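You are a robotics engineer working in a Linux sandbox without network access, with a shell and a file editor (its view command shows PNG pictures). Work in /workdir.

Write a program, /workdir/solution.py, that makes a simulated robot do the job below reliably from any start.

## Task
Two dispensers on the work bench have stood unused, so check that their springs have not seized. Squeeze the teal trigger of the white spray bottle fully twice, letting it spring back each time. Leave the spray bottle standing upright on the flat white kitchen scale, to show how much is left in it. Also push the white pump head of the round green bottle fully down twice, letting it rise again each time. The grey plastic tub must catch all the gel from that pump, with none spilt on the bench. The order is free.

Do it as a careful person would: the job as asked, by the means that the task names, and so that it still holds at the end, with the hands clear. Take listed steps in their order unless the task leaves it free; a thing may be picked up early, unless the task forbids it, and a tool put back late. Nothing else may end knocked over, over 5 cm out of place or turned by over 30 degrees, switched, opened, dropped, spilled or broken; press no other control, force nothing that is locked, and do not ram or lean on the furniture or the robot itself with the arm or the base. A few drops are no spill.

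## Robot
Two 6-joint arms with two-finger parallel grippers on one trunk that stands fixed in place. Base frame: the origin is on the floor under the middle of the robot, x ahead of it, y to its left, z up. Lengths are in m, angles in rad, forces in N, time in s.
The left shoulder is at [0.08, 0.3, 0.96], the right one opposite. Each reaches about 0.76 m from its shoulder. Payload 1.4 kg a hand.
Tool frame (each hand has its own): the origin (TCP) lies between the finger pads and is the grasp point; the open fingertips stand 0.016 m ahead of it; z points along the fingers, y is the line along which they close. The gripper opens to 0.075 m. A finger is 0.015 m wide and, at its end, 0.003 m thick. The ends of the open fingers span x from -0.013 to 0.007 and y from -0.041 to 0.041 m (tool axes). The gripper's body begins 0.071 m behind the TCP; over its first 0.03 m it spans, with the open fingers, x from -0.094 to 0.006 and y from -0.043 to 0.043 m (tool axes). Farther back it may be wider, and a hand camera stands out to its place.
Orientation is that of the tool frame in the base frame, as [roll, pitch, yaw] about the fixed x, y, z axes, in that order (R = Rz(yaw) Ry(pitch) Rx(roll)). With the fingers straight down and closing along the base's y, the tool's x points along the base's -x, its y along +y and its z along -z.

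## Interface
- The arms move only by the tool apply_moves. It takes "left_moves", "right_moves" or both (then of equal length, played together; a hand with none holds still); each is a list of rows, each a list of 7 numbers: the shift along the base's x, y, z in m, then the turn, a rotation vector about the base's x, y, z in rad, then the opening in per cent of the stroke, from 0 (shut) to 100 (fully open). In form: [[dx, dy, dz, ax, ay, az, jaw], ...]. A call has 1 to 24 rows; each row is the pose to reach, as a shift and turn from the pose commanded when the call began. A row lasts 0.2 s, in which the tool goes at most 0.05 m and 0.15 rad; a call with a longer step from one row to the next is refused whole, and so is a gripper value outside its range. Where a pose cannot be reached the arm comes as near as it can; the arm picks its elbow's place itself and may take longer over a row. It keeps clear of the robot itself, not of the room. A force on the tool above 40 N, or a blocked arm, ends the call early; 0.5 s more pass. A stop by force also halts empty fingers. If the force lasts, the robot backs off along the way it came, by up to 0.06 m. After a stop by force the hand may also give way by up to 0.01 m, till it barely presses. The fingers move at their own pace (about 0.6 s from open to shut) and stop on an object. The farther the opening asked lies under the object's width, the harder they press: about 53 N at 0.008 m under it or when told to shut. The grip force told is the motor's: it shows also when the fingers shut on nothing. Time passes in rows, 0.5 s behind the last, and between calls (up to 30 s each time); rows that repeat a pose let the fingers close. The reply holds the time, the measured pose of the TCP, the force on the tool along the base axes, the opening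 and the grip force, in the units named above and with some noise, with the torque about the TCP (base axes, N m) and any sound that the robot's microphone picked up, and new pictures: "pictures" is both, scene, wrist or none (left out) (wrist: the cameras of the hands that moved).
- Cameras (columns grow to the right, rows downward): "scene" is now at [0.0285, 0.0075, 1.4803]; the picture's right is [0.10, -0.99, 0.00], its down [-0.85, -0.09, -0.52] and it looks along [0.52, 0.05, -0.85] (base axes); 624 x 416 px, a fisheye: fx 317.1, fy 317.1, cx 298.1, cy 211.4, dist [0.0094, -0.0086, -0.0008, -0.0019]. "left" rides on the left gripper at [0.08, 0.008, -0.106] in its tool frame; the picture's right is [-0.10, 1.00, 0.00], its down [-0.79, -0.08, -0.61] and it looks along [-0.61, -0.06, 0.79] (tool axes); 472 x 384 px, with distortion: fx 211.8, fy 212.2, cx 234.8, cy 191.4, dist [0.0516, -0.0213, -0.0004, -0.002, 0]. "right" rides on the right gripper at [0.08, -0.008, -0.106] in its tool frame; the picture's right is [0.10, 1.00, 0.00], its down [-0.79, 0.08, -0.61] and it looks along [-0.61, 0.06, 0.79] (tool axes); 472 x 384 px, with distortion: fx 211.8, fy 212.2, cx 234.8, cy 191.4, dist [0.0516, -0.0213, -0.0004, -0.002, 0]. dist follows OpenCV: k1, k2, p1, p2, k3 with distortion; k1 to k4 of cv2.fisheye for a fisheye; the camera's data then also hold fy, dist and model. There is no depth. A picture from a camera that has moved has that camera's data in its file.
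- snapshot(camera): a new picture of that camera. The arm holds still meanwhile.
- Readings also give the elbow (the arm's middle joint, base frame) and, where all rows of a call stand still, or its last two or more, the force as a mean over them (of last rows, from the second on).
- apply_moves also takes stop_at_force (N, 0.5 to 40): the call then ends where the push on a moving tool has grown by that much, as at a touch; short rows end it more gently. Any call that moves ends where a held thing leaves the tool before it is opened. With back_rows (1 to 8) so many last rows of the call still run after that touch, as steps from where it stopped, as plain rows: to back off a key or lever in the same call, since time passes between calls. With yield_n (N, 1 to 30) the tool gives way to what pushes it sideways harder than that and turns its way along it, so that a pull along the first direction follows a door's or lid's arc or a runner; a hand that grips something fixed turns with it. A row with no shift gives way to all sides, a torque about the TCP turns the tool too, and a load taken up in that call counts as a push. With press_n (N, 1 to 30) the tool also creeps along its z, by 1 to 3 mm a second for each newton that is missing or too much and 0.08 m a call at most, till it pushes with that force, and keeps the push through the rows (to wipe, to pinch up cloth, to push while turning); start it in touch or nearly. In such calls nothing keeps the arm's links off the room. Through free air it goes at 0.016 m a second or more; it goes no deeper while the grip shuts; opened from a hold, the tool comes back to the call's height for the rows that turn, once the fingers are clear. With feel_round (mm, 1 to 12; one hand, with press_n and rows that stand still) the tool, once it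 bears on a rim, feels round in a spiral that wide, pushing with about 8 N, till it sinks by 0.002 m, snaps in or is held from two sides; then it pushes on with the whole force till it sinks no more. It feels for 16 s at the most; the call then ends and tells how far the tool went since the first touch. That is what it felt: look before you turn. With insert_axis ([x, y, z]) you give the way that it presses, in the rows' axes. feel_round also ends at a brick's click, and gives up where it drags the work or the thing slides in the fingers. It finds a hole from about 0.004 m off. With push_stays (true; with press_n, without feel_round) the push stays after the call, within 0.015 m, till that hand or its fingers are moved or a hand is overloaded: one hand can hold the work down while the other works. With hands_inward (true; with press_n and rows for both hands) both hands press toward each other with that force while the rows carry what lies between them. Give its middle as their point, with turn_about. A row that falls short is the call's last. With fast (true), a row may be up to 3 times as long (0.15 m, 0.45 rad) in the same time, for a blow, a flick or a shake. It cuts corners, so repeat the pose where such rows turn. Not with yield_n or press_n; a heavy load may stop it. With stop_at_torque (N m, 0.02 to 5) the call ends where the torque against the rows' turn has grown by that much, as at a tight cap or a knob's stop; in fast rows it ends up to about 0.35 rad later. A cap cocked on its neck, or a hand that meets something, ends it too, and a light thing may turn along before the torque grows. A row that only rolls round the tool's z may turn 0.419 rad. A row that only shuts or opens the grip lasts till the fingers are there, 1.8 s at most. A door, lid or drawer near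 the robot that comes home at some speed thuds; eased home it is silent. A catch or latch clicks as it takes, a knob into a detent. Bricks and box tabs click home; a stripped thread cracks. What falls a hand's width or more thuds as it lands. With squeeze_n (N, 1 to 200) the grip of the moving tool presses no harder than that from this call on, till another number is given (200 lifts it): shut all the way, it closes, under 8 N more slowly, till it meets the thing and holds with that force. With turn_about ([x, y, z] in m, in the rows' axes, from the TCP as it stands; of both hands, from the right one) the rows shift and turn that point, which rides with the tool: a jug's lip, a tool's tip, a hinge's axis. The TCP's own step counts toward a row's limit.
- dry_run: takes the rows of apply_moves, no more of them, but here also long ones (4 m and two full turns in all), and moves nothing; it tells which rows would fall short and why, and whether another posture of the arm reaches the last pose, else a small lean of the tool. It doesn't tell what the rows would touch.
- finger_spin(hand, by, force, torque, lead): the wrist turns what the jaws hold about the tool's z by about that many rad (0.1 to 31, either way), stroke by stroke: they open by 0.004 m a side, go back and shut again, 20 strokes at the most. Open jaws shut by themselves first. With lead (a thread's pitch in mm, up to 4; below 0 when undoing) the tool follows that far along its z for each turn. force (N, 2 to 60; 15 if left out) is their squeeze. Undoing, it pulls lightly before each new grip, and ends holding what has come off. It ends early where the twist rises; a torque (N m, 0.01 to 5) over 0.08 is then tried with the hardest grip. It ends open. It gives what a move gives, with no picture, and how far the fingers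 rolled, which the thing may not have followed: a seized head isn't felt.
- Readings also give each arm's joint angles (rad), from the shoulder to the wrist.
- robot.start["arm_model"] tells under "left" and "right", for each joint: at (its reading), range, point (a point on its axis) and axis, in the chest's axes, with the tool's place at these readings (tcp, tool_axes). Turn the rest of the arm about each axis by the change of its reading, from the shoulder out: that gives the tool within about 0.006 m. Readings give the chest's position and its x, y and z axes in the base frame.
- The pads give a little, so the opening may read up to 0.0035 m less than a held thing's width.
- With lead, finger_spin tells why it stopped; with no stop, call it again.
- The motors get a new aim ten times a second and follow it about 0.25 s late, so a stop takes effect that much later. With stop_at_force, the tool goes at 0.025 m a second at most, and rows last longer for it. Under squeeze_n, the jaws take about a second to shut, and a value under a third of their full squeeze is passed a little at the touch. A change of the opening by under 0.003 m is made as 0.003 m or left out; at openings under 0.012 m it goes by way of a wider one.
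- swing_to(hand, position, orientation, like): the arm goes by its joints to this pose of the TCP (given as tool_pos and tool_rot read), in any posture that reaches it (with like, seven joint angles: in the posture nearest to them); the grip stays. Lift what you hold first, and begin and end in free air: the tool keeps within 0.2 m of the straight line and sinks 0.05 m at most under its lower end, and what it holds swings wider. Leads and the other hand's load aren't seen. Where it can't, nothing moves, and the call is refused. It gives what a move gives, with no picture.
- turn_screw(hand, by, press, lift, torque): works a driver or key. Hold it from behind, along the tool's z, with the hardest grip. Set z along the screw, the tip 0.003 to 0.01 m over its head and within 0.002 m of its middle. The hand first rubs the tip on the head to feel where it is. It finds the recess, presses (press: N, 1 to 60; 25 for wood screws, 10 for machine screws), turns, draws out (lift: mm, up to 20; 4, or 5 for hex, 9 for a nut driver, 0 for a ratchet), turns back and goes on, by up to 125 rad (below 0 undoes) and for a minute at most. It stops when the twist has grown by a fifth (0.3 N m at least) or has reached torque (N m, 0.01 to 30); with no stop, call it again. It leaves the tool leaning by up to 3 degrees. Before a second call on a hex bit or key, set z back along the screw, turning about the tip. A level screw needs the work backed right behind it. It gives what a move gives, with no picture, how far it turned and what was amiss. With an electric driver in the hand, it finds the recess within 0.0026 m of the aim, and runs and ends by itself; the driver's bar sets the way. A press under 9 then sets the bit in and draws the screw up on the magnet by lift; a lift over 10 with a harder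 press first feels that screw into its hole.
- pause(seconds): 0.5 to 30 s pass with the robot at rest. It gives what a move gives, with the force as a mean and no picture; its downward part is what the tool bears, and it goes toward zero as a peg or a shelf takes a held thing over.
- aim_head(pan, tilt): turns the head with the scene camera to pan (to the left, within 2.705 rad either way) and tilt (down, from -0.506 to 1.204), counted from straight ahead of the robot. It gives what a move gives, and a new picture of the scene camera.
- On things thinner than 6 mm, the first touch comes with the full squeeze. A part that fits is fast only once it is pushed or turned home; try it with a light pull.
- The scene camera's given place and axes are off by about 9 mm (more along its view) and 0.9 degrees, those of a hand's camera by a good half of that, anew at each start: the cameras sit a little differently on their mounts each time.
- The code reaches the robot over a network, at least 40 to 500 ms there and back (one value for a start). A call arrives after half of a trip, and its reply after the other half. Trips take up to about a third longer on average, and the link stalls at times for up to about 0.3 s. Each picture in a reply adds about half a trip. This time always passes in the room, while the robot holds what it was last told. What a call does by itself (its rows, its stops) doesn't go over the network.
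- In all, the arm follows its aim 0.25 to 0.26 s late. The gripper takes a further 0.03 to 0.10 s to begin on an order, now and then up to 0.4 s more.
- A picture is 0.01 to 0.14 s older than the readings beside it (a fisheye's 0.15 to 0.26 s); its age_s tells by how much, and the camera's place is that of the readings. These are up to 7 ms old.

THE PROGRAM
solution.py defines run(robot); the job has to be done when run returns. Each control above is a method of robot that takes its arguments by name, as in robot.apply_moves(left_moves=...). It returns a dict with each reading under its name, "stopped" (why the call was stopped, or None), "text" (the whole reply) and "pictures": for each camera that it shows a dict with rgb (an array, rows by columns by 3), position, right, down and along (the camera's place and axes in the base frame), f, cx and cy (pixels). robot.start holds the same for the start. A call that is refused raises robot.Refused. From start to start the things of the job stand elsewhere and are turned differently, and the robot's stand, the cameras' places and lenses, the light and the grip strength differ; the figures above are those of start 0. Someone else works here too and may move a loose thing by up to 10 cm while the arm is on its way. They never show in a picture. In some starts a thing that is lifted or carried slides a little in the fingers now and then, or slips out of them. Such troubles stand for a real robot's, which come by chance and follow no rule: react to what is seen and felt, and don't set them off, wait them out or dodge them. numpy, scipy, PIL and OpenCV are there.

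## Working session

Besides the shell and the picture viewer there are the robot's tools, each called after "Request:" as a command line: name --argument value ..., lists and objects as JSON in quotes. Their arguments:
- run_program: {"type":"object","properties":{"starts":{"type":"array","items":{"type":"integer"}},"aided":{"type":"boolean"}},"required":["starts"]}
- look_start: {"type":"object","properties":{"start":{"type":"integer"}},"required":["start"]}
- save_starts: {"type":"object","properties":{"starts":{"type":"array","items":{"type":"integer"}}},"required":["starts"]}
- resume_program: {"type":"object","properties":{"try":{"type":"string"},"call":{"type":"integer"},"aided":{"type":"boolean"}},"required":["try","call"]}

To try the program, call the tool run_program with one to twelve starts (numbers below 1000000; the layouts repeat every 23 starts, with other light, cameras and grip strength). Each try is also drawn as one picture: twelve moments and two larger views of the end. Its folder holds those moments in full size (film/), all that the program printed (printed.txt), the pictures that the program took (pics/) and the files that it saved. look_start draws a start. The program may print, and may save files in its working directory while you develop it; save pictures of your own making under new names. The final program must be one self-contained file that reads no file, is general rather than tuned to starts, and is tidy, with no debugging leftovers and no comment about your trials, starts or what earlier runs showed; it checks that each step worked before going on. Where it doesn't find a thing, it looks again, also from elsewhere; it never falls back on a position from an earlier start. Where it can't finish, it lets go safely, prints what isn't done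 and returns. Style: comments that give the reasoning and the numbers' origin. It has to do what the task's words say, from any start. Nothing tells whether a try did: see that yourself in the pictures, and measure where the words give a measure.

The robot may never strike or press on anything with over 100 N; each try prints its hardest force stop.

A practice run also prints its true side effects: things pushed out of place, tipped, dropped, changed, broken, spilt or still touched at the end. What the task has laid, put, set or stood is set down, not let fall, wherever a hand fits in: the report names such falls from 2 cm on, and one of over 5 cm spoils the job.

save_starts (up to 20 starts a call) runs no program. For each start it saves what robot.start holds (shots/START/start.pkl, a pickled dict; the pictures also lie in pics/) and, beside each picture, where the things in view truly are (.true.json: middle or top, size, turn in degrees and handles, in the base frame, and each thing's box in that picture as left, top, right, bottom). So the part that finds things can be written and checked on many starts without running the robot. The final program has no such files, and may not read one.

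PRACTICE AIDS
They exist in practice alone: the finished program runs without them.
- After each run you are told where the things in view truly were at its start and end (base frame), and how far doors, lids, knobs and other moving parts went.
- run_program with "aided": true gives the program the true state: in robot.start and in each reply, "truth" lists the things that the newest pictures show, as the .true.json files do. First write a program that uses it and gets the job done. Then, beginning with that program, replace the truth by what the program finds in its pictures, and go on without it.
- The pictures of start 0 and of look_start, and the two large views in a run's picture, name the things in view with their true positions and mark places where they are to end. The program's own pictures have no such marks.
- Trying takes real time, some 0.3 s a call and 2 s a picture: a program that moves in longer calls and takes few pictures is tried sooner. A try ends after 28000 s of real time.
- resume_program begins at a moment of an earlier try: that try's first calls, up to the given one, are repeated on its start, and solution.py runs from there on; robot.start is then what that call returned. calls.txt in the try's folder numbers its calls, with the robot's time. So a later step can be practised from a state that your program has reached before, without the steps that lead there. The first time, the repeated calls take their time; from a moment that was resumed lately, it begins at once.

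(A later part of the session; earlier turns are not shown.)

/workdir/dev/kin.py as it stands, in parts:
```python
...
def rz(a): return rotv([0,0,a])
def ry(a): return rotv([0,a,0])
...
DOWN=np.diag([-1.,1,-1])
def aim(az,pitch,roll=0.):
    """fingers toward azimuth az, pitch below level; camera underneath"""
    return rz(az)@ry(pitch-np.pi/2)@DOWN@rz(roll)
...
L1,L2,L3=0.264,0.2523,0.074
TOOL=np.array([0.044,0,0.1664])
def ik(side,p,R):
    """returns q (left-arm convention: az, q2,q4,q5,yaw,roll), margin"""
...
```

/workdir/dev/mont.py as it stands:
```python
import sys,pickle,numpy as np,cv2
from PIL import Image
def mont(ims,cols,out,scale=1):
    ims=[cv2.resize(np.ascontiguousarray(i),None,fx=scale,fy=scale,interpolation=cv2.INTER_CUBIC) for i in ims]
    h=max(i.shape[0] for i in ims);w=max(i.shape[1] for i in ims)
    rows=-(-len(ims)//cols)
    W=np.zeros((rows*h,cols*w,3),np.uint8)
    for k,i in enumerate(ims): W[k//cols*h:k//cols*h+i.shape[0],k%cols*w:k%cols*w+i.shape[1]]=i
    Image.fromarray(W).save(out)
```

```bash
cd /workdir; head -92 runs/003_start11/printed.txt | cut -c1-170
```

```text
go left [0.367 0.3   1.   ] err mm [ 1.8 -1.6 -4.3] deg [0.1 0.7 0.1] F [1.1, 0.3, -1.8] gap 0.0749 0.1 None
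go right [ 0.273 -0.3    1.   ] err mm [ 0.5 -1.5 -5.7] deg [0.  0.7 0.1] F [-0.4, 0.0, -3.7] gap 0.0749 0.0 None
go left [0.4  0.27 1.13] err mm [-0.9  1.4  4.7] deg [-0.1  0.  -0.2] F [0.8, 0.8, -0.2] gap 0.0749 0.1 None
go right [ 0.4  -0.3   1.13] err mm [1.4 4.2 3.7] deg [ 0.  -0.2  0.2] F [0.0, -1.8, 2.0] gap 0.0749 0.1 None
go right [ 0.542 -0.17   1.089] err mm [-4.5 -8.   1.6] deg [ 0.1  0.3 -0.9] F [-5.9, -2.0, -3.5] gap 0.0749 0.1 None
go right [ 0.542 -0.17   1.089] err mm [-0.4  1.9 -0.7] deg [-0.3  0.   0.4] F [-6.8, -3.1, -2.5] gap 0.0749 0.1 None
go right [ 0.605 -0.154  1.079] err mm [-2.2  2.4 -1.5] deg [ 0.1 -0.2  0.3] F [-9.4, -2.4, -3.2] gap 0.0749 0.0 None
go right [ 0.605 -0.154  1.079] err mm [1.7 1.8 1.2] deg [ 0.1 -0.6  0.1] F [-5.6, -1.1, -1.5] gap 0.0749 0.0 None
go right [ 0.608 -0.153  1.079] err mm [1.2 0.3 2.8] deg [ 0.1 -0.3  0.1] F [-5.4, -1.1, -2.4] gap 0.0109 0.1 None
go right [ 0.608 -0.153  1.079] err mm [1.1 0.1 2.7] deg [ 0.1 -0.3  0.1] F [1.9, 1.9, 1.9] gap 0.0109 0.1 None
rel right [0, 0, -0.005] 15 [0.609, -0.152, 1.0766] F [-6.7, -1.5, -1.4] gap 0.0109 0.1 None
   pump -0.0 [3.141, 1.171, -2.892]
rel right [0, 0, -0.005] 15 [0.6094, -0.1527, 1.075] F [-0.4, -0.5, 1.9] gap 0.0109 0.0 None
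   pump -0.0 [-3.141, 1.177, -2.894]
rel right [0, 0, -0.005] 15 [0.609, -0.1525, 1.0685] F [0.7, -0.1, 1.0] gap 0.0109 0.1 None
   pump -0.0 [-3.141, 1.171, -2.892]
rel right [0, 0, -0.005] 15 [0.6086, -0.1532, 1.0627] F [1.0, 0.4, 1.4] gap 0.0109 0.0 None
   pump -0.0 [3.141, 1.169, -2.894]
rel right [0, 0, -0.005] 15 [0.6091, -0.152, 1.0592] F [3.6, 1.4, 4.2] gap 0.0109 0.0 None
   pump -0.0 [-3.141, 1.173, -2.892]
rel right [0, 0, -0.005] 15 [0.609, -0.153, 1.054] F [1.1, 0.7, 3.6] gap 0.0109 0.2 None
   pump -0.0 [-3.141, 1.173, -2.893]
rel right [0, 0, -0.005] 15 [0.609, -0.1527, 1.049] F [3.6, 0.9, 2.1] gap 0.0109 0.0 None
   pump -0.0 [-3.141, 1.173, -2.893]
rel right [0, 0, -0.005] 15 [0.6103, -0.1525, 1.0478] F [3.0, 0.4, 4.2] gap 0.0109 0.1 None
   pump 0.0 [3.142, 1.181, -2.894]
rel right [0, 0, -0.005] 15 [0.6115, -0.1522, 1.0468] F [-2.5, 0.1, 1.9] gap 0.0109 0.1 None
   pump 0.0001 [-3.142, 1.194, -2.892]
rel right [0, 0, -0.005] 15 [0.6129, -0.1517, 1.0461] F [2.9, 1.5, 4.3] gap 0.0109 0.0 None
   pump 0.0006 [3.141, 1.21, -2.894]
rel right [0, 0, -0.005] 15 [0.6143, -0.152, 1.0455] F [1.8, 0.6, 3.7] gap 0.0109 0.0 None
   pump 0.0009 [3.14, 1.224, -2.894]
rel right [0, 0, -0.005] 15 [0.6151, -0.1512, 1.0446] F [1.5, 1.4, 4.8] gap 0.0109 0.0 None
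   pump 0.0013 [3.14, 1.238, -2.895]
rel right [0, 0, -0.005] 15 [0.6162, -0.1513, 1.0441] F [-0.4, -0.2, 4.9] gap 0.0109 0.1 None
   pump 0.0013 [3.138, 1.248, -2.896]
rel right [0, 0, -0.005] 15 [0.6181, -0.1509, 1.043] F [3.3, 2.2, 5.4] gap 0.0109 0.2 None
   pump 0.0017 [3.136, 1.265, -2.897]
rel right [0, 0, 0.08] 15 [0.6096, -0.1531, 1.0785] F [-5.5, -1.8, -4.0] gap 0.0109 0.0 None
   pump -0.0
go right [ 0.4  -0.3   1.13] err mm [ 8.2  2.7 15. ] deg [ 0.2 -1.4 -0.3] F [3.7, 2.0, 3.3] gap 0.0749 0.0 None
go left [0.379 0.084 1.098] err mm [-2.9  1.2 -0.1] deg [ 0.5  0.1 -0. ] F [0.1, 3.0, 0.4] gap 0.0749 0.2 None
go left [0.429 0.086 1.068] err mm [ 0.3 -3.4  5.1] deg [-0.8 -0.7 -0.1] F [-1.5, -0.8, 3.5] gap 0.0749 0.1 None
go left [0.429 0.086 1.068] err mm [ 0.5  0.4 -1.3] deg [-0.1 -0.1  0.2] F [-0.5, -1.9, 0.7] gap 0.0749 0.0 None
go left [0.429 0.086 1.068] err mm [ 0.5  0.4 -1.3] deg [-0.1 -0.   0.1] F [0.1, -1.5, -0.4] gap 0.0749 0.0 None
go left [0.479 0.087 1.068] err mm [-1.5  3.4 -0.8] deg [0.2 0.1 0.2] F [-4.7, 2.5, -0.9] gap 0.0749 0.1 None
rel left [0, 0, 0] 85 [0.4771, 0.0904, 1.0675] F [-2.5, 2.3, -1.2] gap 0.064 0.1 None
   trig -0.0
rel left [0, 0, 0] 80 [0.4773, 0.0916, 1.0671] F [0.1, -0.1, 1.4] gap 0.0616 11.8 stopped in row 3 (left hand): the held thing left the tool; the commanded pose is now th
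   trig 3.2
rel left [0, 0, 0] 75 [0.4775, 0.0934, 1.0665] F [-1.4, 0.1, 0.5] gap 0.055 20.6 stopped in row 2 (left hand): the held thing left the tool; the commanded pose is now the
   trig 15.8
rel left [0, 0, 0] 70 [0.4773, 0.0935, 1.0664] F [0.0, 0.4, -1.3] gap 0.0542 20.9 None
   trig 16.9
rel left [0, 0, 0] 65 [0.477, 0.0936, 1.0664] F [-0.4, 0.0, 0.6] gap 0.0526 36.6 None
   trig 20.0
rel left [0, 0, 0] 60 [0.4772, 0.0944, 1.0665] F [-0.9, 0.4, -0.2] gap 0.0526 58.1 None
   trig 20.0
rel left [0, 0, 0] 0 [0.4772, 0.0944, 1.0665] F [-0.2, -0.3, 0.4] gap 0.0526 58.1 None
   trig 20.0
rel left [0, 0, 0] 100 [0.4765, 0.0918, 1.0669] F [-0.7, 1.1, 0.0] gap 0.0745 0.1 None
   trig -0.0
go left [0.429 0.086 1.068] err mm [ 2.7  1.6 -4.3] deg [0.7 0.5 0.2] F [4.4, -2.8, 0.7] gap 0.0745 0.0 None
go left [0.44  0.101 1.05 ] err mm [-2.5 -1.6  7. ] deg [-0.7 -0.7  0.1] F [-0.5, -1.7, 2.0] gap 0.0417 0.0 None
go left [0.44  0.101 1.05 ] err mm [ 0.2 -1.1 -1. ] deg [-0.2 -0.1 -0.2] F [1.2, 0.1, 3.3] gap 0.0417 0.0 None
go left [0.44  0.101 1.05 ] err mm [ 0.7  0.2 -2.2] deg [ 0.1  0.2 -0.1] F [-0.2, -0.9, -1.1] gap 0.0417 0.1 None
go left [0.48  0.103 1.05 ] err mm [-4.   4.2  1.2] deg [0.  0.  0.1] F [-6.2, 3.3, -0.8] gap 0.0417 0.1 None
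rel left [0, 0, 0] 0 [0.4767, 0.1077, 1.0509] F [-1.3, 0.5, -0.1] gap 0.0293 58.6 None
[-1.7, 0.9, -0.2]
rel left [0, 0, 0.045] 0 [0.4771, 0.1068, 1.0555] F [-0.5, -0.1, -9.0] gap 0.0293 59.3 None
{'name': 'spray bottle', 'centre': [0.479, 0.107, 0.997], 'size': [0.111, 0.058, 0.27], 'yaw': 91.0, 'tilt': 6, 'foot_top_z': [0.857, 1.136]}
[1.6, -1.0, -7.4]
go left [0.598 0.26  1.056] err mm [ -8.6 -39.4 -14.1] deg [-8.8  5.1 -5.4] F [-6.5, -4.9, -5.7] gap 0.0296 59.5 None
{'name': 'spray bottle', 'centre': [0.568, 0.199, 0.991], 'size': [0.111, 0.058, 0.27], 'yaw': 92.0, 'tilt': 33, 'foot_top_z': [0.85, 1.132]}
rel left [0, 0, -0.005] 0 [0.5915, 0.2335, 1.0423] F [-2.5, -3.2, -2.6] gap 0.0296 59.4 None
{'name': 'spray bottle', 'centre': [0.571, 0.215, 0.991], 'size': [0.111, 0.058, 0.27], 'yaw': 94.0, 'tilt': 31, 'foot_top_z': [0.852, 1.131]}
rel left [0, 0, -0.005] 0 [0.5924, 0.2363, 1.0418] F [-2.5, -3.9, -0.2] gap 0.0296 59.2 None
{'name': 'spray bottle', 'centre': [0.572, 0.217, 0.991], 'size': [0.111, 0.058, 0.27], 'yaw': 94.0, 'tilt': 31, 'foot_top_z': [0.852, 1.131]}
rel left [0, 0, -0.005] 0 [0.5927, 0.2366, 1.0414] F [-1.4, -3.2, -0.5] gap 0.0296 58.9 None
{'name': 'spray bottle', 'centre': [0.572, 0.218, 0.991], 'size': [0.111, 0.058, 0.27], 'yaw': 95.0, 'tilt': 31, 'foot_top_z': [0.852, 1.13]}
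rel left [0, 0, -0.005] 0 [0.5933, 0.2363, 1.0407] F [-1.6, -3.6, 0.0] gap 0.0293 59.0 None
{'name': 'spray bottle', 'centre': [0.573, 0.218, 0.991], 'size': [0.111, 0.058, 0.27], 'yaw': 95.0, 'tilt': 32, 'foot_top_z': [0.852, 1.129]}
rel left [0, 0, -0.005] 0 [0.5944, 0.2365, 1.0399] F [-0.7, -4.0, -0.1] gap 0.0293 58.7 None
{'name': 'spray bottle', 'centre': [0.573, 0.218, 0.99], 'size': [0.111, 0.058, 0.27], 'yaw': 95.0, 'tilt': 32, 'foot_top_z': [0.852, 1.128]}
rel left [0, 0, -0.005] 0 [0.5961, 0.2366, 1.0386] F [-0.6, -4.5, -0.5] gap 0.0293 58.6 None
{'name': 'spray bottle', 'centre': [0.575, 0.219, 0.989], 'size': [0.111, 0.058, 0.27], 'yaw': 96.0, 'tilt': 32, 'foot_top_z': [0.852, 1.127]}
rel left [0, 0, -0.005] 0 [0.5957, 0.2372, 1.0382] F [-0.2, -4.2, 1.0] gap 0.0293 59.2 None
{'name': 'spray bottle', 'centre': [0.574, 0.219, 0.989], 'size': [0.111, 0.058, 0.27], 'yaw': 96.0, 'tilt': 32, 'foot_top_z': [0.852, 1.126]}
rel left [0, 0, -0.005] 0 [0.596, 0.2379, 1.0378] F [-0.3, -3.3, 0.9] gap 0.0293 58.5 None
{'name': 'spray bottle', 'centre': [0.574, 0.22, 0.989], 'size': [0.111, 0.058, 0.27], 'yaw': 97.0, 'tilt': 32, 'foot_top_z': [0.853, 1.126]}
rel left [0, 0, 0] 56 [0.5989, 0.2549, 1.049] F [-0.5, 1.1, -0.3] gap 0.0421 0.2 None
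rel left [-0.08, 0, 0] 56 [0.5254, 0.2568, 1.0517] F [4.7, 0.4, 0.1] gap 0.0421 0.2 None
```

View /workdir/runs/003_start11/film.png

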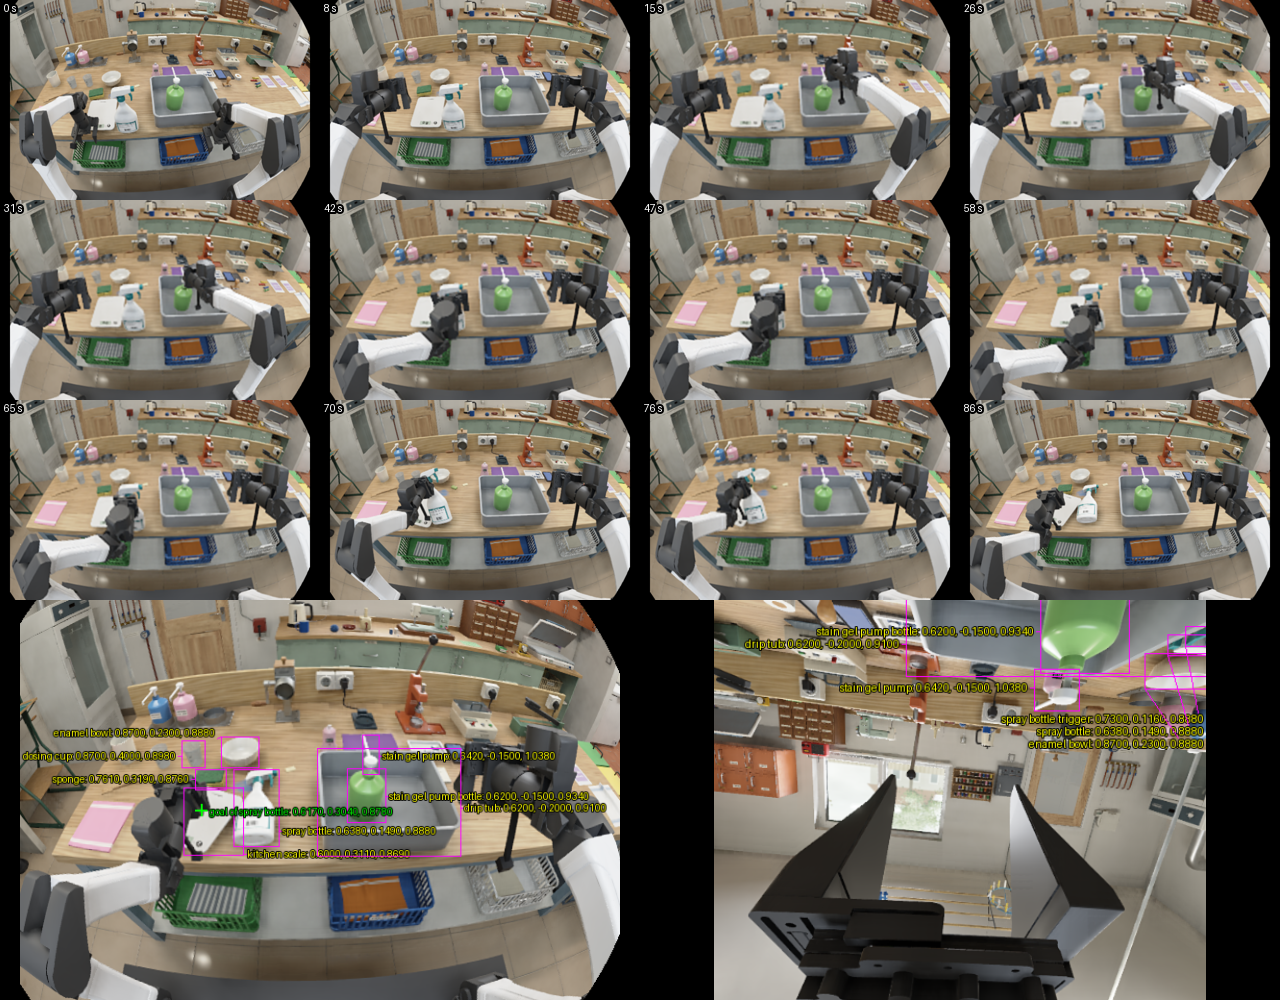

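```bash
cd /workdir; grep -m1 "held thing" runs/003_start11/printed.txt; cd dev; cat > base1.py <<'EOF'
import pickle, time
BEND=1.62839-(np.arctan2(0.2422,-0.0705)-0.46618)
def fk(side,q):
    s=1 if side=='left' else -1
    az,q2,q4,q5,yaw,roll=q
    a=q2+q4-BEND; pit=q2+q4+q5-np.pi/2
    r=0.02+L1*np.sin(q2)+L2*np.sin(a)+L3*np.cos(pit); h=L1*np.cos(q2)+L2*np.cos(a)-L3*np.sin(pit)
    R=rz(az)@ry(pit)@rz(yaw)@ry(-np.pi/2)@DOWN@rz(roll)
    return np.array([0.06+r*np.cos(az),0.3*s+r*np.sin(az),0.96+h])+R@TOOL,R
def jac(side,q):
    p,R=fk(side,q);J=np.zeros((6,6))
    for i in range(6):
        p2,R2=fk(side,q+1e-5*np.eye(6)[i]); J[:3,i]=(p2-p)/1e-5; J[3:,i]=Rot.from_matrix(R2@R.T).as_rotvec()/1e-5
    return J
class Arm:
    def __init__(s,robot,h,log):
        s.r=robot;s.h=h;s.log=log;s.jaw=100;s.read(robot.start);s.qc=s.q.copy()
    def read(s,res):
        h=s.h;s.p=np.array(res[h+'_tool_pos']);s.R=Rot.from_euler('xyz',res[h+'_tool_rot']).as_matrix()
        s.q=ik(h,s.p,s.R)[0];s.F=np.array(res[h+'_ft_force']);s.T=np.array(res[h+'_torque']);s.gap=res[h+'_finger_gap'];s.grip=res[h+'_grasp_force'];s.clock=res['clock']
    def cmd(s,qc,jaw=None,step=0.035,hold=0,tag='',n=1,**kw):
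        if jaw is not None:s.jaw=jaw
        p0,R0=fk(s.h,s.qc)
        while True:
            P=[fk(s.h,s.qc+(qc-s.qc)*i/n) for i in range(n+1)]
            if all(np.linalg.norm(b[0]-a[0])<step and Rot.from_matrix(b[1]@a[1].T).magnitude()<0.14 for a,b in zip(P,P[1:])):break
            n+=1
        rows=[[*map(float,p-p0),*map(float,Rot.from_matrix(R@R0.T).as_rotvec()),s.jaw] for p,R in P[1:]]
        rows+=[rows[-1]]*hold
        res=s.r.apply_moves(**{s.h+'_moves':rows},**kw);s.read(res);s.qc=np.array(qc)
        if res['stopped']: print('STOP',res['stopped']); s.qc=s.q.copy()
        s.log.append(dict(kind='move',h=s.h,tag=tag,qc=np.array(qc),q=s.q,F=s.F,T=s.T,p=s.p,R=s.R,gap=s.gap,grip=s.grip,t=s.clock))
        return res
    def go(s,p,R,n=1,**kw):
        q=ik(s.h,p,R)[0]; s.cmd(q,**kw)
        for k in range(n-1): s.cmd(s.qc+.8*(q-s.q))
        print('go',s.h,np.round(p,3),'err',np.round((s.p-p)*1000,1))
    def snap(s,cam=None,tag=''):
        res=s.r.snapshot(camera=cam or s.h)
        s.log.append(dict(kind='pic',tag=tag,cam=cam or s.h,pic=res['pictures'][cam or s.h],p=s.p,R=s.R,gap=s.gap,truth=res.get('truth')))
        return res
def thing(truth,name):
    if isinstance(truth,dict): truth=truth['things']
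    for t in truth:
        if t['name']==name: return t
def now(res,name):
    t=thing(res['truth'],name); return t and t['now']
EOF
cat > e3.py <<'EOF'
def run(robot):
    log=[];L=Arm(robot,'left',log);Rr=Arm(robot,'right',log)
    T=robot.start['truth']
    pump=np.array(thing(T,'stain gel pump')['handles'][0])
    for a in(L,Rr):
        a.go([a.p[0]-.03,a.p[1],1.0],a.R)
    L.go([0.42,0.30,1.13],aim(0,.2));Rr.go([0.40,-0.3,1.13],aim(0,.5))
    print(robot.dry_run(left_moves=[[0,0,0,0,0,0,100]]))
    q0=L.qc.copy()
    for s in list(np.arange(0,.051,.005))+list(np.arange(.045,-.051,-.005))+[0.05,-.05,0,0.05,0,-.05,-.05,-.05]:
        L.cmd(q0+s*np.array([.5,.5,-.5,1,1,1]),tag='id')
    KP=np.array([80,80,80,10,10,10.])
    R=aim(0.25,0.45); v=rz(.25)[:,0]
    a=Rr
    a.go(pump-v*.012+[0,0,.035],R,3,jaw=15)
    a.go(pump-v*.012+[0,0,.012],R,3)
    p0=pump-v*.012+[0,0,.012]
    for F in [3,6,9,12,15,18,21,24,27,30,33,20,10,0]:
        p=p0.copy();p[2]=a.p[2];q=ik('right',p,R)[0]
        a.cmd(q+jac('right',q).T@[0,0,-F,0,0,0]/KP,tag='press',hold=2,step=.015)
        r=a.snap(); print(F,'p',a.p,'dq',(a.q-q).round(3),'F',a.F,a.T,'pump',now(r,'stain gel pump'),thing(r['truth'],'stain gel pump bottle'))
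    a.go(pump-v*.012+[0,0,.05],R,1)
    pickle.dump(log,open('log.pkl','wb'))
EOF
(sed '/^if __name__/,$d' kin.py; cat base1.py e3.py) > ../solution.py
```

```text
rel left [0, 0, 0] 80 [0.4773, 0.0916, 1.0671] F [0.1, -0.1, 1.4] gap 0.0616 11.8 stopped in row 3 (left hand): the held thing left the tool; the commanded pose is now the measured one
```

Request:
run_program --starts '[11]' --aided true

```text
start 11: the program ran to its end; ended at 100 s after 79 calls; force stops 0; side effects: none; picture: runs/004_start11/film.png
truly, at the start (base frame, m): spray bottle trigger middle [0.485, 0.066, 1.085], turned to -0.0 degrees (shut 0.0, open 20.0); spray bottle middle [0.483, 0.103, 0.995], turned 92.0 degrees; kitchen scale pan top [0.598, 0.26, 0.878], turned -90.0 degrees; stain gel pump middle [0.642, -0.15, 1.038], slid to -0.0 (shut 0.0, open 0.013); kitchen scale middle [0.58, 0.26, 0.869], turned -90.0 degrees; drip tub middle [0.62, -0.2, 0.91], turned 90.0 degrees; stain gel pump bottle middle [0.62, -0.15, 0.934], turned 90.0 degrees; sponge middle [0.75, 0.32, 0.876]; face cloth middle [0.58, 0.679, 0.863], its own corners [[0.671, 0.572, 0.863], [0.688, 0.768, 0.863], [0.492, 0.783, 0.863], [0.472, 0.59, 0.864]], 100% lying open
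truly, at the end (base frame, m): spray bottle trigger middle [0.485, 0.066, 1.085], turned to -0.0 degrees (shut 0.0, open 20.0); spray bottle middle [0.483, 0.103, 0.995], turned 92.0 degrees; kitchen scale pan top [0.598, 0.26, 0.878], turned -90.0 degrees; stain gel pump middle [0.701, -0.137, 1.038], slid to -0.0 (shut 0.0, open 0.013); stain gel pump bottle middle [0.679, -0.136, 0.934], turned 88.0 degrees; drip tub middle [0.647, -0.195, 0.91], turned 90.0 degrees; kitchen scale middle [0.58, 0.26, 0.869], turned -90.0 degrees; bobble remover switch middle [0.886, -0.07, 0.977], turned to -0.0 degrees (shut 0.0, open 50.0); bobble remover middle [0.89, -0.07, 0.914], turned -90.0 degrees; soap end middle [0.81, 0.06, 0.863], turned 110.0 degrees; soap end middle [0.78, 0.13, 0.867], turned 60.0 degrees; knitted wool mat middle [0.928, -0.228, 0.863], its own corners [[1.019, -0.325, 0.863], [1.011, -0.128, 0.863], [0.842, -0.133, 0.863], [0.85, -0.33, 0.863]], 100% lying open; sponge middle [0.75, 0.32, 0.876]
truly, parts that move: spray bottle trigger turns from 0 (shut) to 20 (open) degrees: -0 at the start, -0 to -0 on the way, -0 at the end; stain gel pump slides from 0 (shut) to 13 (open) mm: -0 at the start, -0 to 5.1 on the way, -0 at the end; bobble remover switch turns from 0 (shut) to 50 (open) degrees: -0 at the start, -0 to -0 on the way, -0 at the end
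645] dq [-0.     0.012 -0.011  0.029 -0.017 -0.004] F [-8.1 -1.7 -0.6] [ 0.07 -0.04  0.  ] pump -0.0 {'name': 'stain gel pump bottle', 'centre': [0.66, -0.139, 0.934], 'size': [0.094, 0.094, 0.141], 'yaw': 88.0, 'tilt': 0, 'foot_top_z': [0.864, 1.005]}
STOP stopped in row 22 (right hand): the arm was blocked (hand on something outside); the commanded pose is now the measured one
27 p [ 0.5634 -0.1655  0.8698] dq [-0.     0.101  0.006  0.232 -0.003  0.005] F [0.2 0.2 1.2] [ 0.09 -0.1  -0.01] pump -0.0 {'name': 'stain gel pump bottle', 'centre': [0.66, -0.139, 0.934], 'size': [0.094, 0.094, 0.141], 'yaw': 88.0, 'tilt': 0, 'foot_top_z': [0.864, 1.005]}
STOP stopped in row 14 (right hand): the arm was blocked (hand on something outside); the commanded pose is now the measured one
30 p [ 0.5719 -0.1635  0.8704] dq [ 0.004 -0.089 -0.057  0.384 -0.014 -0.002] F [-7.  -0.8  5.1] [-0.12  0.12 -0.12] pump -0.0 {'name': 'stain gel pump bottle', 'centre': [0.662, -0.139, 0.934], 'size': [0.094, 0.094, 0.141], 'yaw': 88.0, 'tilt': 0, 'foot_top_z': [0.864, 1.005]}
STOP stopped in row 14 (right hand): the arm was blocked (hand on something outside); the commanded pose is now the measured one
33 p [ 0.5806 -0.1611  0.8705] dq [ 0.006 -0.071 -0.05   0.312 -0.024 -0.001] F [-4.2 -1.4  3.6] [-0.06  0.24 -0.1 ] pump -0.0 {'name': 'stain gel pump bottle', 'centre': [0.669, -0.138, 0.934], 'size': [0.094, 0.094, 0.141], 'yaw': 88.0, 'tilt': 0, 'foot_top_z': [0.864, 1.005]}
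STOP stopped in row 13 (right hand): the arm was blocked (hand on something outside); the commanded pose is now the measured one
20 p [ 0.5985 -0.1565  0.88  ] dq [ 0.004 -0.05  -0.042  0.18  -0.016 -0.005] F [-2.6  1.   3.1] [-0.19  0.39 -0.15] pump -0.0 {'name': 'stain gel pump bottle', 'centre': [0.679, -0.136, 0.934], 'size': [0.094, 0.094, 0.141], 'yaw': 87.0, 'tilt': 0, 'foot_top_z': [0.864, 1.005]}
10 p [ 0.5976 -0.1566  0.877 ] dq [ 0.001 -0.023 -0.036  0.157 -0.004 -0.007] F [-1.9  0.1 24.7] [-0.92  3.25 -0.23] pump -0.0 {'name': 'stain gel pump bottle', 'centre': [0.679, -0.136, 0.934], 'size': [0.094, 0.094, 0.141], 'yaw': 87.0, 'tilt': 0, 'foot_top_z': [0.864, 1.005]}
0 p [ 0.599  -0.1554  0.8819] dq [ 0.001 -0.038 -0.025  0.134 -0.001 -0.004] F [-3.3  0.1 12.8] [-0.6   2.17 -0.16] pump -0.0 {'name': 'stain gel pump bottle', 'centre': [0.679, -0.136, 0.934], 'size': [0.094, 0.094, 0.141], 'yaw': 87.0, 'tilt': 0, 'foot_top_z': [0.864, 1.005]}
go right [ 0.608 -0.153  1.099] err [-11.1  -4.8 -24.6]
```

```bash
cd /workdir; head -24 runs/004_start11/printed.txt | cut -c1-330 | sed "s/'name': 'stain gel pump bottle', //; s/'size.*'yaw/'yaw/; s/'foot.*//"; python3 -c "
import sys;sys.path.insert(0,'dev')
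from mont import *
np.set_printoptions(precision=1,suppress=True,linewidth=150)
L=pickle.load(open('runs/004_start11/log.pkl','rb'))
M=[l for l in L if l['tag']=='id']
for l in M[::2]+M[-8:]: print((l['qc']-M[0]['qc'])*1000,(l['qc']-l['q'])*1000,l['T'])
P=[l for l in L if l['kind']=='pic']
mont([l['pic']['rgb'][::-1,::-1][130:330,130:330] for l in P[:8]],4,'tmp/m0.png',2)
"
```

```text
go left [0.367 0.3   1.   ] err [ 1.6 -1.1 -5.4]
go right [ 0.273 -0.3    1.   ] err [ 1.  -1.1 -3.3]
go left [0.42 0.3  1.13] err [ 2.8 -1.2  0.1]
go right [ 0.4  -0.3   1.13] err [ 2.   1.9 -2.5]
{'stopped': None, 'text': 'every row is in reach', 'every row is in reach': '', 'truth': [{'name': 'spray bottle trigger', 'centre': [0.485, 0.066, 1.085], 'handles': [[0.485, 0.059, 1.08]], 'moves': 'turns', 'axis': [1.0, 0.04, 0.0], 'pivot': [0.484, 0.07, 1.108], 'now': -0.0, 'shut_open': [0.0, 20.0]}, {'name': 'spray bottle',
go right [ 0.608 -0.153  1.084] err [ 0.5 -0.6  0.8]
go right [ 0.608 -0.153  1.061] err [ 0.7 -0.6 -1.9]
3 p [ 0.6034 -0.1554  1.0468] dq [-0.     0.006  0.005  0.035 -0.004 -0.003] F [1.3 0.  3.2] [-0.01 -0.01 -0.03] pump 0.001 {'centre': [0.62, -0.15, 0.934], 'yaw': 90.0, 'tilt': 0, 
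6 p [ 0.6046 -0.1559  1.0414] dq [-0.002  0.004 -0.012  0.045 -0.004 -0.004] F [1.3 1.  7.8] [-0.03 -0.05 -0.03] pump 0.0051 {'centre': [0.621, -0.15, 0.935], 'yaw': 90.0, 'tilt': 0, 
STOP stopped in row 5 (right hand): the arm was blocked (hand on something outside); the commanded pose is now the measured one
9 p [ 0.6073 -0.1552  1.0497] dq [-0.001 -0.017  0.005 -0.005 -0.006 -0.005] F [-0.7  0.1  0.7] [ 0.08 -0.12  0.01] pump 0.0002 {'centre': [0.621, -0.15, 0.934], 'yaw': 90.0, 'tilt': 0, 
12 p [ 0.5802 -0.1629  0.9782] dq [-0.     0.057  0.027  0.165 -0.01  -0.008] F [-1.3 -1.4  6.5] [ 0.01 -0.18 -0.03] pump -0.0 {'centre': [0.624, -0.149, 0.934], 'yaw': 90.0, 'tilt': 0, 
STOP stopped in row 9 (right hand): the arm was blocked (hand on something outside); the commanded pose is now the measured one
15 p [ 0.6031 -0.1561  0.9749] dq [-0.001 -0.004 -0.014  0.06  -0.009  0.005] F [-0.9  0.   0.6] [ 0.06 -0.1   0.  ] pump -0.0 {'centre': [0.648, -0.142, 0.934], 'yaw': 88.0, 'tilt': 0, 
STOP stopped in row 15 (right hand): the arm was blocked (hand on something outside); the commanded pose is now the measured one
18 p [ 0.6031 -0.1564  0.9731] dq [-0.001 -0.011  0.002  0.036 -0.009 -0.002] F [-3.  -0.8  2.2] [ 0.11 -0.1  -0.05] pump -0.0 {'centre': [0.649, -0.142, 0.934], 'yaw': 88.0, 'tilt': 0, 
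STOP stopped in row 17 (right hand): the arm was blocked (hand on something outside); the commanded pose is now the measured one
21 p [ 0.6072 -0.1554  0.9718] dq [ 0.002  0.002 -0.015  0.035 -0.018 -0.001] F [-5.4 -1.9  1.2] [ 0.08 -0.05 -0.01] pump -0.0 {'centre': [0.655, -0.14, 0.934], 'yaw': 88.0, 'tilt': 0, 
STOP stopped in row 19 (right hand): the arm was blocked (hand on something outside); the commanded pose is now the measured one
24 p [ 0.6076 -0.1563  0.9645] dq [-0.     0.012 -0.011  0.029 -0.017 -0.004] F [-8.1 -1.7 -0.6] [ 0.07 -0.04  0.  ] pump -0.0 {'centre': [0.66, -0.139, 0.934], 'yaw': 88.0, 'tilt': 0, 
STOP stopped in row 22 (right hand): the arm was blocked (hand on something outside); the commanded pose is now the measured one
27 p [ 0.5634 -0.1655  0.8698] dq [-0.     0.101  0.006  0.232 -0.003  0.005] F [0.2 0.2 1.2] [ 0.09 -0.1  -0.01] pump -0.0 {'centre': [0.66, -0.139, 0.934], 'yaw': 88.0, 'tilt': 0, 
STOP stopped in row 14 (right hand): the arm was blocked (hand on something outside); the commanded pose is now the measured one
30 p [ 0.5719 -0.1635  0.8704] dq [ 0.004 -0.089 -0.057  0.384 -0.014 -0.002] F [-7.  -0.8  5.1] [-0.12  0.12 -0.12] pump -0.0 {'centre': [0.662, -0.139, 0.934], 'yaw': 88.0, 'tilt': 0, 
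[0. 0. 0. 0. 0. 0.] [  5.  -13.9  11.6  -3.5  -7.    0.7] [ 0.  0. -0.]
[ 5.  5. -5. 10. 10. 10.] [ 3.1 -6.8  3.2  3.9 -1.6  5.5] [0. 0. 0.]
[ 10.  10. -10.  20.  20.  20.] [ 1.8 -1.1 -3.   6.9  5.7  6.9] [-0.  -0.1  0. ]
[ 15.  15. -15.  30.  30.  30.] [-3.6  3.3 -8.2 14.2 10.6  3.3] [-0.1 -0.1 -0. ]
[ 20.  20. -20.  40.  40.  40.] [ 1.4  1.5 -5.1  4.4  0.7  7.1] [-0.  -0.1 -0. ]
[ 25.  25. -25.  50.  50.  50.] [-0.2  4.8 -8.5  7.4  5.8  6.9] [-0.1 -0.1 -0. ]
[ 20.  20. -20.  40.  40.  40.] [-4.8 -0.1 -2.5 -2.2  4.5 -2.7] [0. 0. 0.]
[ 15.  15. -15.  30.  30.  30.] [ -3.8  -3.3   4.6 -11.1  -2.   -1.8] [ 0.  0. -0.]
[ 10.  10. -10.  20.  20.  20.] [  3.7  -3.8   6.7 -10.1 -15.   -0.4] [ 0.   0.1 -0. ]
[ 5.  5. -5. 10. 10. 10.] [ -0.5  -6.1  13.4 -18.7  -6.7  -0.3] [0.  0.  0.1]
[0. 0. 0. 0. 0. 0.] [  3.4  -5.1   9.4 -16.1 -13.6  -1.5] [ 0.1  0.  -0. ]
[ -5.  -5.   5. -10. -10. -10.] [  0.1  -6.4   8.8 -14.9 -14.    0.2] [0.1 0.1 0.1]
[-10. -10.  10. -20. -20. -20.] [ -1.6  -5.2  11.2 -21.1  -9.8  -4.1] [0.  0.1 0. ]
[-15. -15.  15. -30. -30. -30.] [  0.5  -5.7   9.9 -16.1  -9.8  -0.9] [0.1 0.1 0. ]
[-20. -20.  20. -40. -40. -40.] [ -5.4  -7.4  10.1 -13.7  -2.6  -5. ] [0.  0.1 0. ]
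[-25. -25.  25. -50. -50. -50.] [ -5.2  -5.2   9.2 -13.4   3.7  -5.5] [0. 0. 0.]
[-25. -25.  25. -50. -50. -50.] [ -4.5 -13.8  16.2  -9.4  -7.8  -2.6] [ 0.1  0.1 -0. ]
[ 25.  25. -25.  50.  50.  50.] [-3.3  3.3 -6.6  8.7 11.4  2.4] [-0.  0.  0.]
[-25. -25.  25. -50. -50. -50.] [  0.5  -9.   11.1 -10.5 -12.6  -0.1] [-0.1  0.1 -0. ]
[-25. -25.  25. -50. -50. -50.] [  3.   -8.2   8.1  -6.3 -11.1  -0.6] [0.  0.1 0. ]
[ 25.  25. -25.  50.  50.  50.] [10.2  3.1 -8.   7.6 -1.3  8.5] [-0.1 -0.1 -0. ]
[-25. -25.  25. -50. -50. -50.] [ -4.5 -13.8  16.2  -9.4  -7.8  -2.6] [ 0.1  0.1 -0. ]
[0. 0. 0. 0. 0. 0.] [ 5.5  4.2 -6.8  8.8  0.9  4.1] [-0.  -0.1  0. ]
[ 25.  25. -25.  50.  50.  50.] [-3.3  3.3 -6.6  8.7 11.4  2.4] [-0.  0.  0.]
[0. 0. 0. 0. 0. 0.] [-11.3 -11.   13.1 -11.8  -0.1  -4.2] [ 0.   0.1 -0.1]
[-25. -25.  25. -50. -50. -50.] [  0.5  -9.   11.1 -10.5 -12.6  -0.1] [-0.1  0.1 -0. ]
[-25. -25.  25. -50. -50. -50.] [  2.5  -8.3   8.5  -6.7 -10.6  -0.7] [ 0.   0.1 -0. ]
[-25. -25.  25. -50. -50. -50.] [  3.   -8.2   8.1  -6.3 -11.1  -0.6] [0.  0.1 0. ]
```

View /workdir/tmp/m0.png

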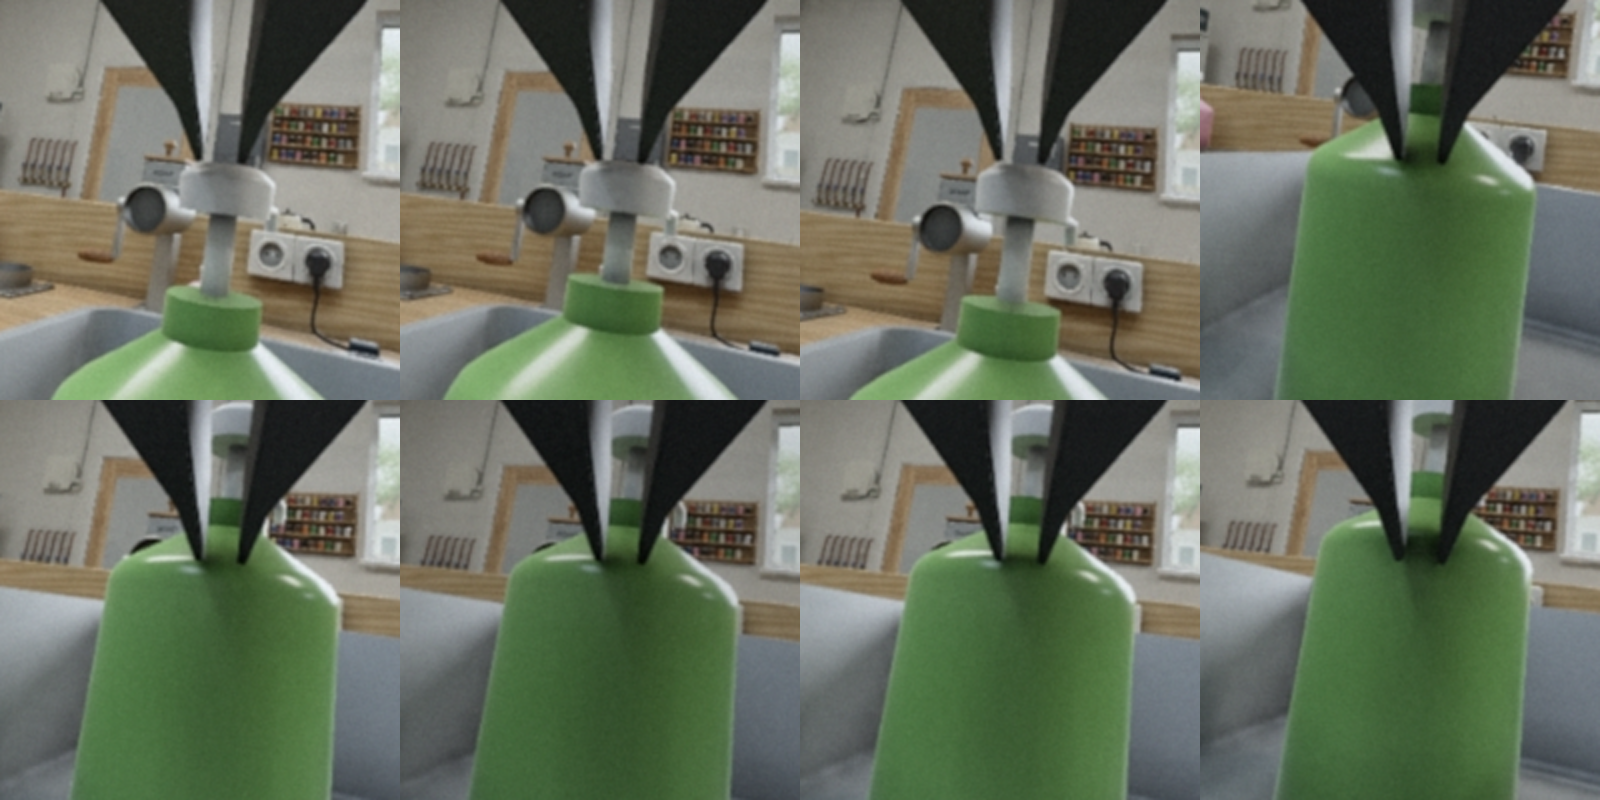

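```bash
cd /workdir/dev; (sed '/^if __name__/,$d' kin.py; cat base1.py) > lib1.py; python3 -c "
from lib1 import *
np.set_printoptions(precision=3,suppress=True,linewidth=150)
L=pickle.load(open('../runs/004_start11/log.pkl','rb'))
M=[l for l in L if l['tag']=='press']
for l in M[:2]+M[3:4]+M[-2:]:
    tau=jac('right',l['q']).T@np.r_[l['F'],l['T']]
    print('tau',tau,'dq',l['q']-l['qc'],'dx',l['p']-fk('right',l['qc'])[0],'k',(tau/(l['q']-l['qc'])).round(0))
l=M[2];print(fk('right',l['qc'])[0]-M[1]['p'], l['qc']-M[1]['q'])
M=[l for l in L if l['tag']=='id']
tau=np.array([jac('left',l['q']).T@np.r_[l['F'],l['T']] for l in M]);dq=np.array([l['q']-l['qc'] for l in M])
for j in range(6): print(j,np.polyfit(dq[:,j],tau[:,j],1),np.corrcoef(dq[:,j],tau[:,j])[0,1], dq[:,j].mean(),dq[:,j].std())
"; head -70 ../runs/004_start11/calls.txt | tail -18
```

```text
tau [-0.218 -1.634 -1.622 -0.809 -0.09  -0.011] dq [-0.    -0.015 -0.011 -0.025 -0.004 -0.003] dx [0.005 0.    0.018] k [509. 111. 143.  33.  21.   4.]
tau [ 0.327 -4.155 -3.75  -1.766  0.051  0.004] dq [-0.002 -0.037 -0.046 -0.073 -0.005 -0.004] dx [0.019 0.003 0.053] k [-196.  112.   82.   24.  -11.   -1.]
tau [-0.58  -3.573 -2.456 -0.882 -0.237 -0.056] dq [-0.    -0.025 -0.04  -0.072 -0.011 -0.008] dx [0.024 0.004 0.039] k [1539.  143.   61.   12.   22.    7.]
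tau [ 0.096 -9.721 -5.745 -0.831 -0.158  0.045] dq [ 0.001 -0.092 -0.086 -0.04  -0.005 -0.007] dx [0.047 0.012 0.084] k [161. 106.  67.  21.  31.  -6.]
tau [ 0.371 -4.389 -1.858  0.361 -0.003  0.077] dq [ 0.001 -0.038 -0.025  0.134 -0.001 -0.004] dx [-0.009 -0.002  0.005] k [492. 115.  75.   3.   5. -18.]
[-0.033 -0.007 -0.085] [0.002 0.059 0.082 0.111 0.005 0.004]
0 [35.649  0.074] 0.4084618726515839 -0.00027378442867987123 0.004044244051262945
1 [-55.245   0.189] -0.5874727985494808 0.003768659150820469 0.004821398165287643
2 [100.253   0.202] 0.7345361245624343 -0.00403703980744998 0.00739369405703182
3 [-36.277   0.067] -0.6386424638021604 0.005243348557704096 0.009441625948792946
4 [12.236 -0.016] 0.5586311145975119 0.004081847220105241 0.007628685358145685
5 [12.593  0.023] 0.7186203145264382 -0.0008325472091231184 0.003919997383931308
53 52.5 s apply_moves
54 52.7 s snapshot
55 54.9 s apply_moves
56 55.1 s snapshot
57 58.0 s apply_moves
58 58.2 s snapshot
59 61.2 s apply_moves
60 61.4 s snapshot
61 65.6 s apply_moves
62 65.8 s snapshot
63 70.5 s apply_moves
64 70.6 s snapshot
65 75.1 s apply_moves
66 75.2 s snapshot
67 80.9 s apply_moves
68 81.0 s snapshot
69 84.6 s apply_moves
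70 84.7 s snapshot
```

```bash
cd /workdir/dev; cat > e4.py <<'EOF'
def run(robot):
    np.set_printoptions(precision=4,suppress=True,linewidth=150)
    log=[];L=Arm(robot,'left',log);Rr=Arm(robot,'right',log)
    T=robot.start['truth']
    pump=np.array(thing(T,'stain gel pump')['handles'][0])
    for a in(L,Rr):
        a.go([a.p[0]-.03,a.p[1],1.0],a.R)
    L.go([0.42,0.30,1.13],aim(0,.2));Rr.go([0.40,-0.3,1.13],aim(0,.5))
    KP=np.array([80,100,80,22,20,15.])
    R=aim(0.25,0.45); v=rz(.25)[:,0]
    a=Rr
    def show(tag):
        r=a.snap(); print(tag,'p',a.p,'pitch',np.arcsin(-a.R[2,2]).round(3),'F',a.F,a.T,'pump',now(r,'stain gel pump'),thing(r['truth'],'stain gel pump bottle')['centre'])
    for trial in range(3):
        p0=pump-v*.005+[0,0,.014]
        a.go(p0+[0,0,.02],R,3,jaw=15)
        a.go(p0,R,3)
        J=jac('right',a.q);C=J@np.diag(1/KP)@J.T; d=C@[0,0,-1,0,0,0];print('d',d)
        ax=d[:3]/np.linalg.norm(d[:3])
        if trial==0:
            for F in(10,16,22):
                res=robot.apply_moves(right_moves=[[0,0,0,0,0,0,15]]*12,press_n=F,insert_axis=list(map(float,ax)),push_stays=True);a.read(res)
                print(res['stopped'],[l for l in res['text'].split('\n') if not l.startswith(('left','right','chest','head'))]);show(F)
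            res=robot.apply_moves(right_moves=[[0,0,.02,0,0,0,15]]);a.read(res);show('up')
        if trial==1:
            res=robot.apply_moves(right_moves=[[0,0,0,*map(float,d[3:]*16*(i+1)/12),15] for i in range(12)]+[[0,0,0,*map(float,d[3:]*16),15]]*8,press_n=20,insert_axis=list(map(float,ax)));a.read(res)
            print(res['stopped'],[l for l in res['text'].split('\n') if not l.startswith(('left','right','chest','head'))]);show('rot')
            res=robot.apply_moves(right_moves=[[0,0,.02,0,0,0,15]]);a.read(res);show('up')
        if trial==2:
            q=a.q.copy()
            for F in np.arange(4,25,2):
                res=a.cmd(q+J.T@[0,0,-F,0,0,0]/KP,tag='press'); show(F); print('   dq',a.qc-a.q,fk('right',a.qc)[0]-a.p)
                if res['stopped']:break
        else:
            for k in range(6):
                if a.p[2]>p0[2]+.01:break
                res=robot.apply_moves(right_moves=[[*map(float,-ax*.025),0,0,0,15]]);a.read(res);print('  up',a.p,a.F)
            a.qc=a.q.copy()
    a.go(pump-v*.012+[0,0,.05],R,1)
    pickle.dump(log,open('log.pkl','wb'))
EOF
cat lib1.py e4.py > ../solution.py
```

```text
(no output)
```

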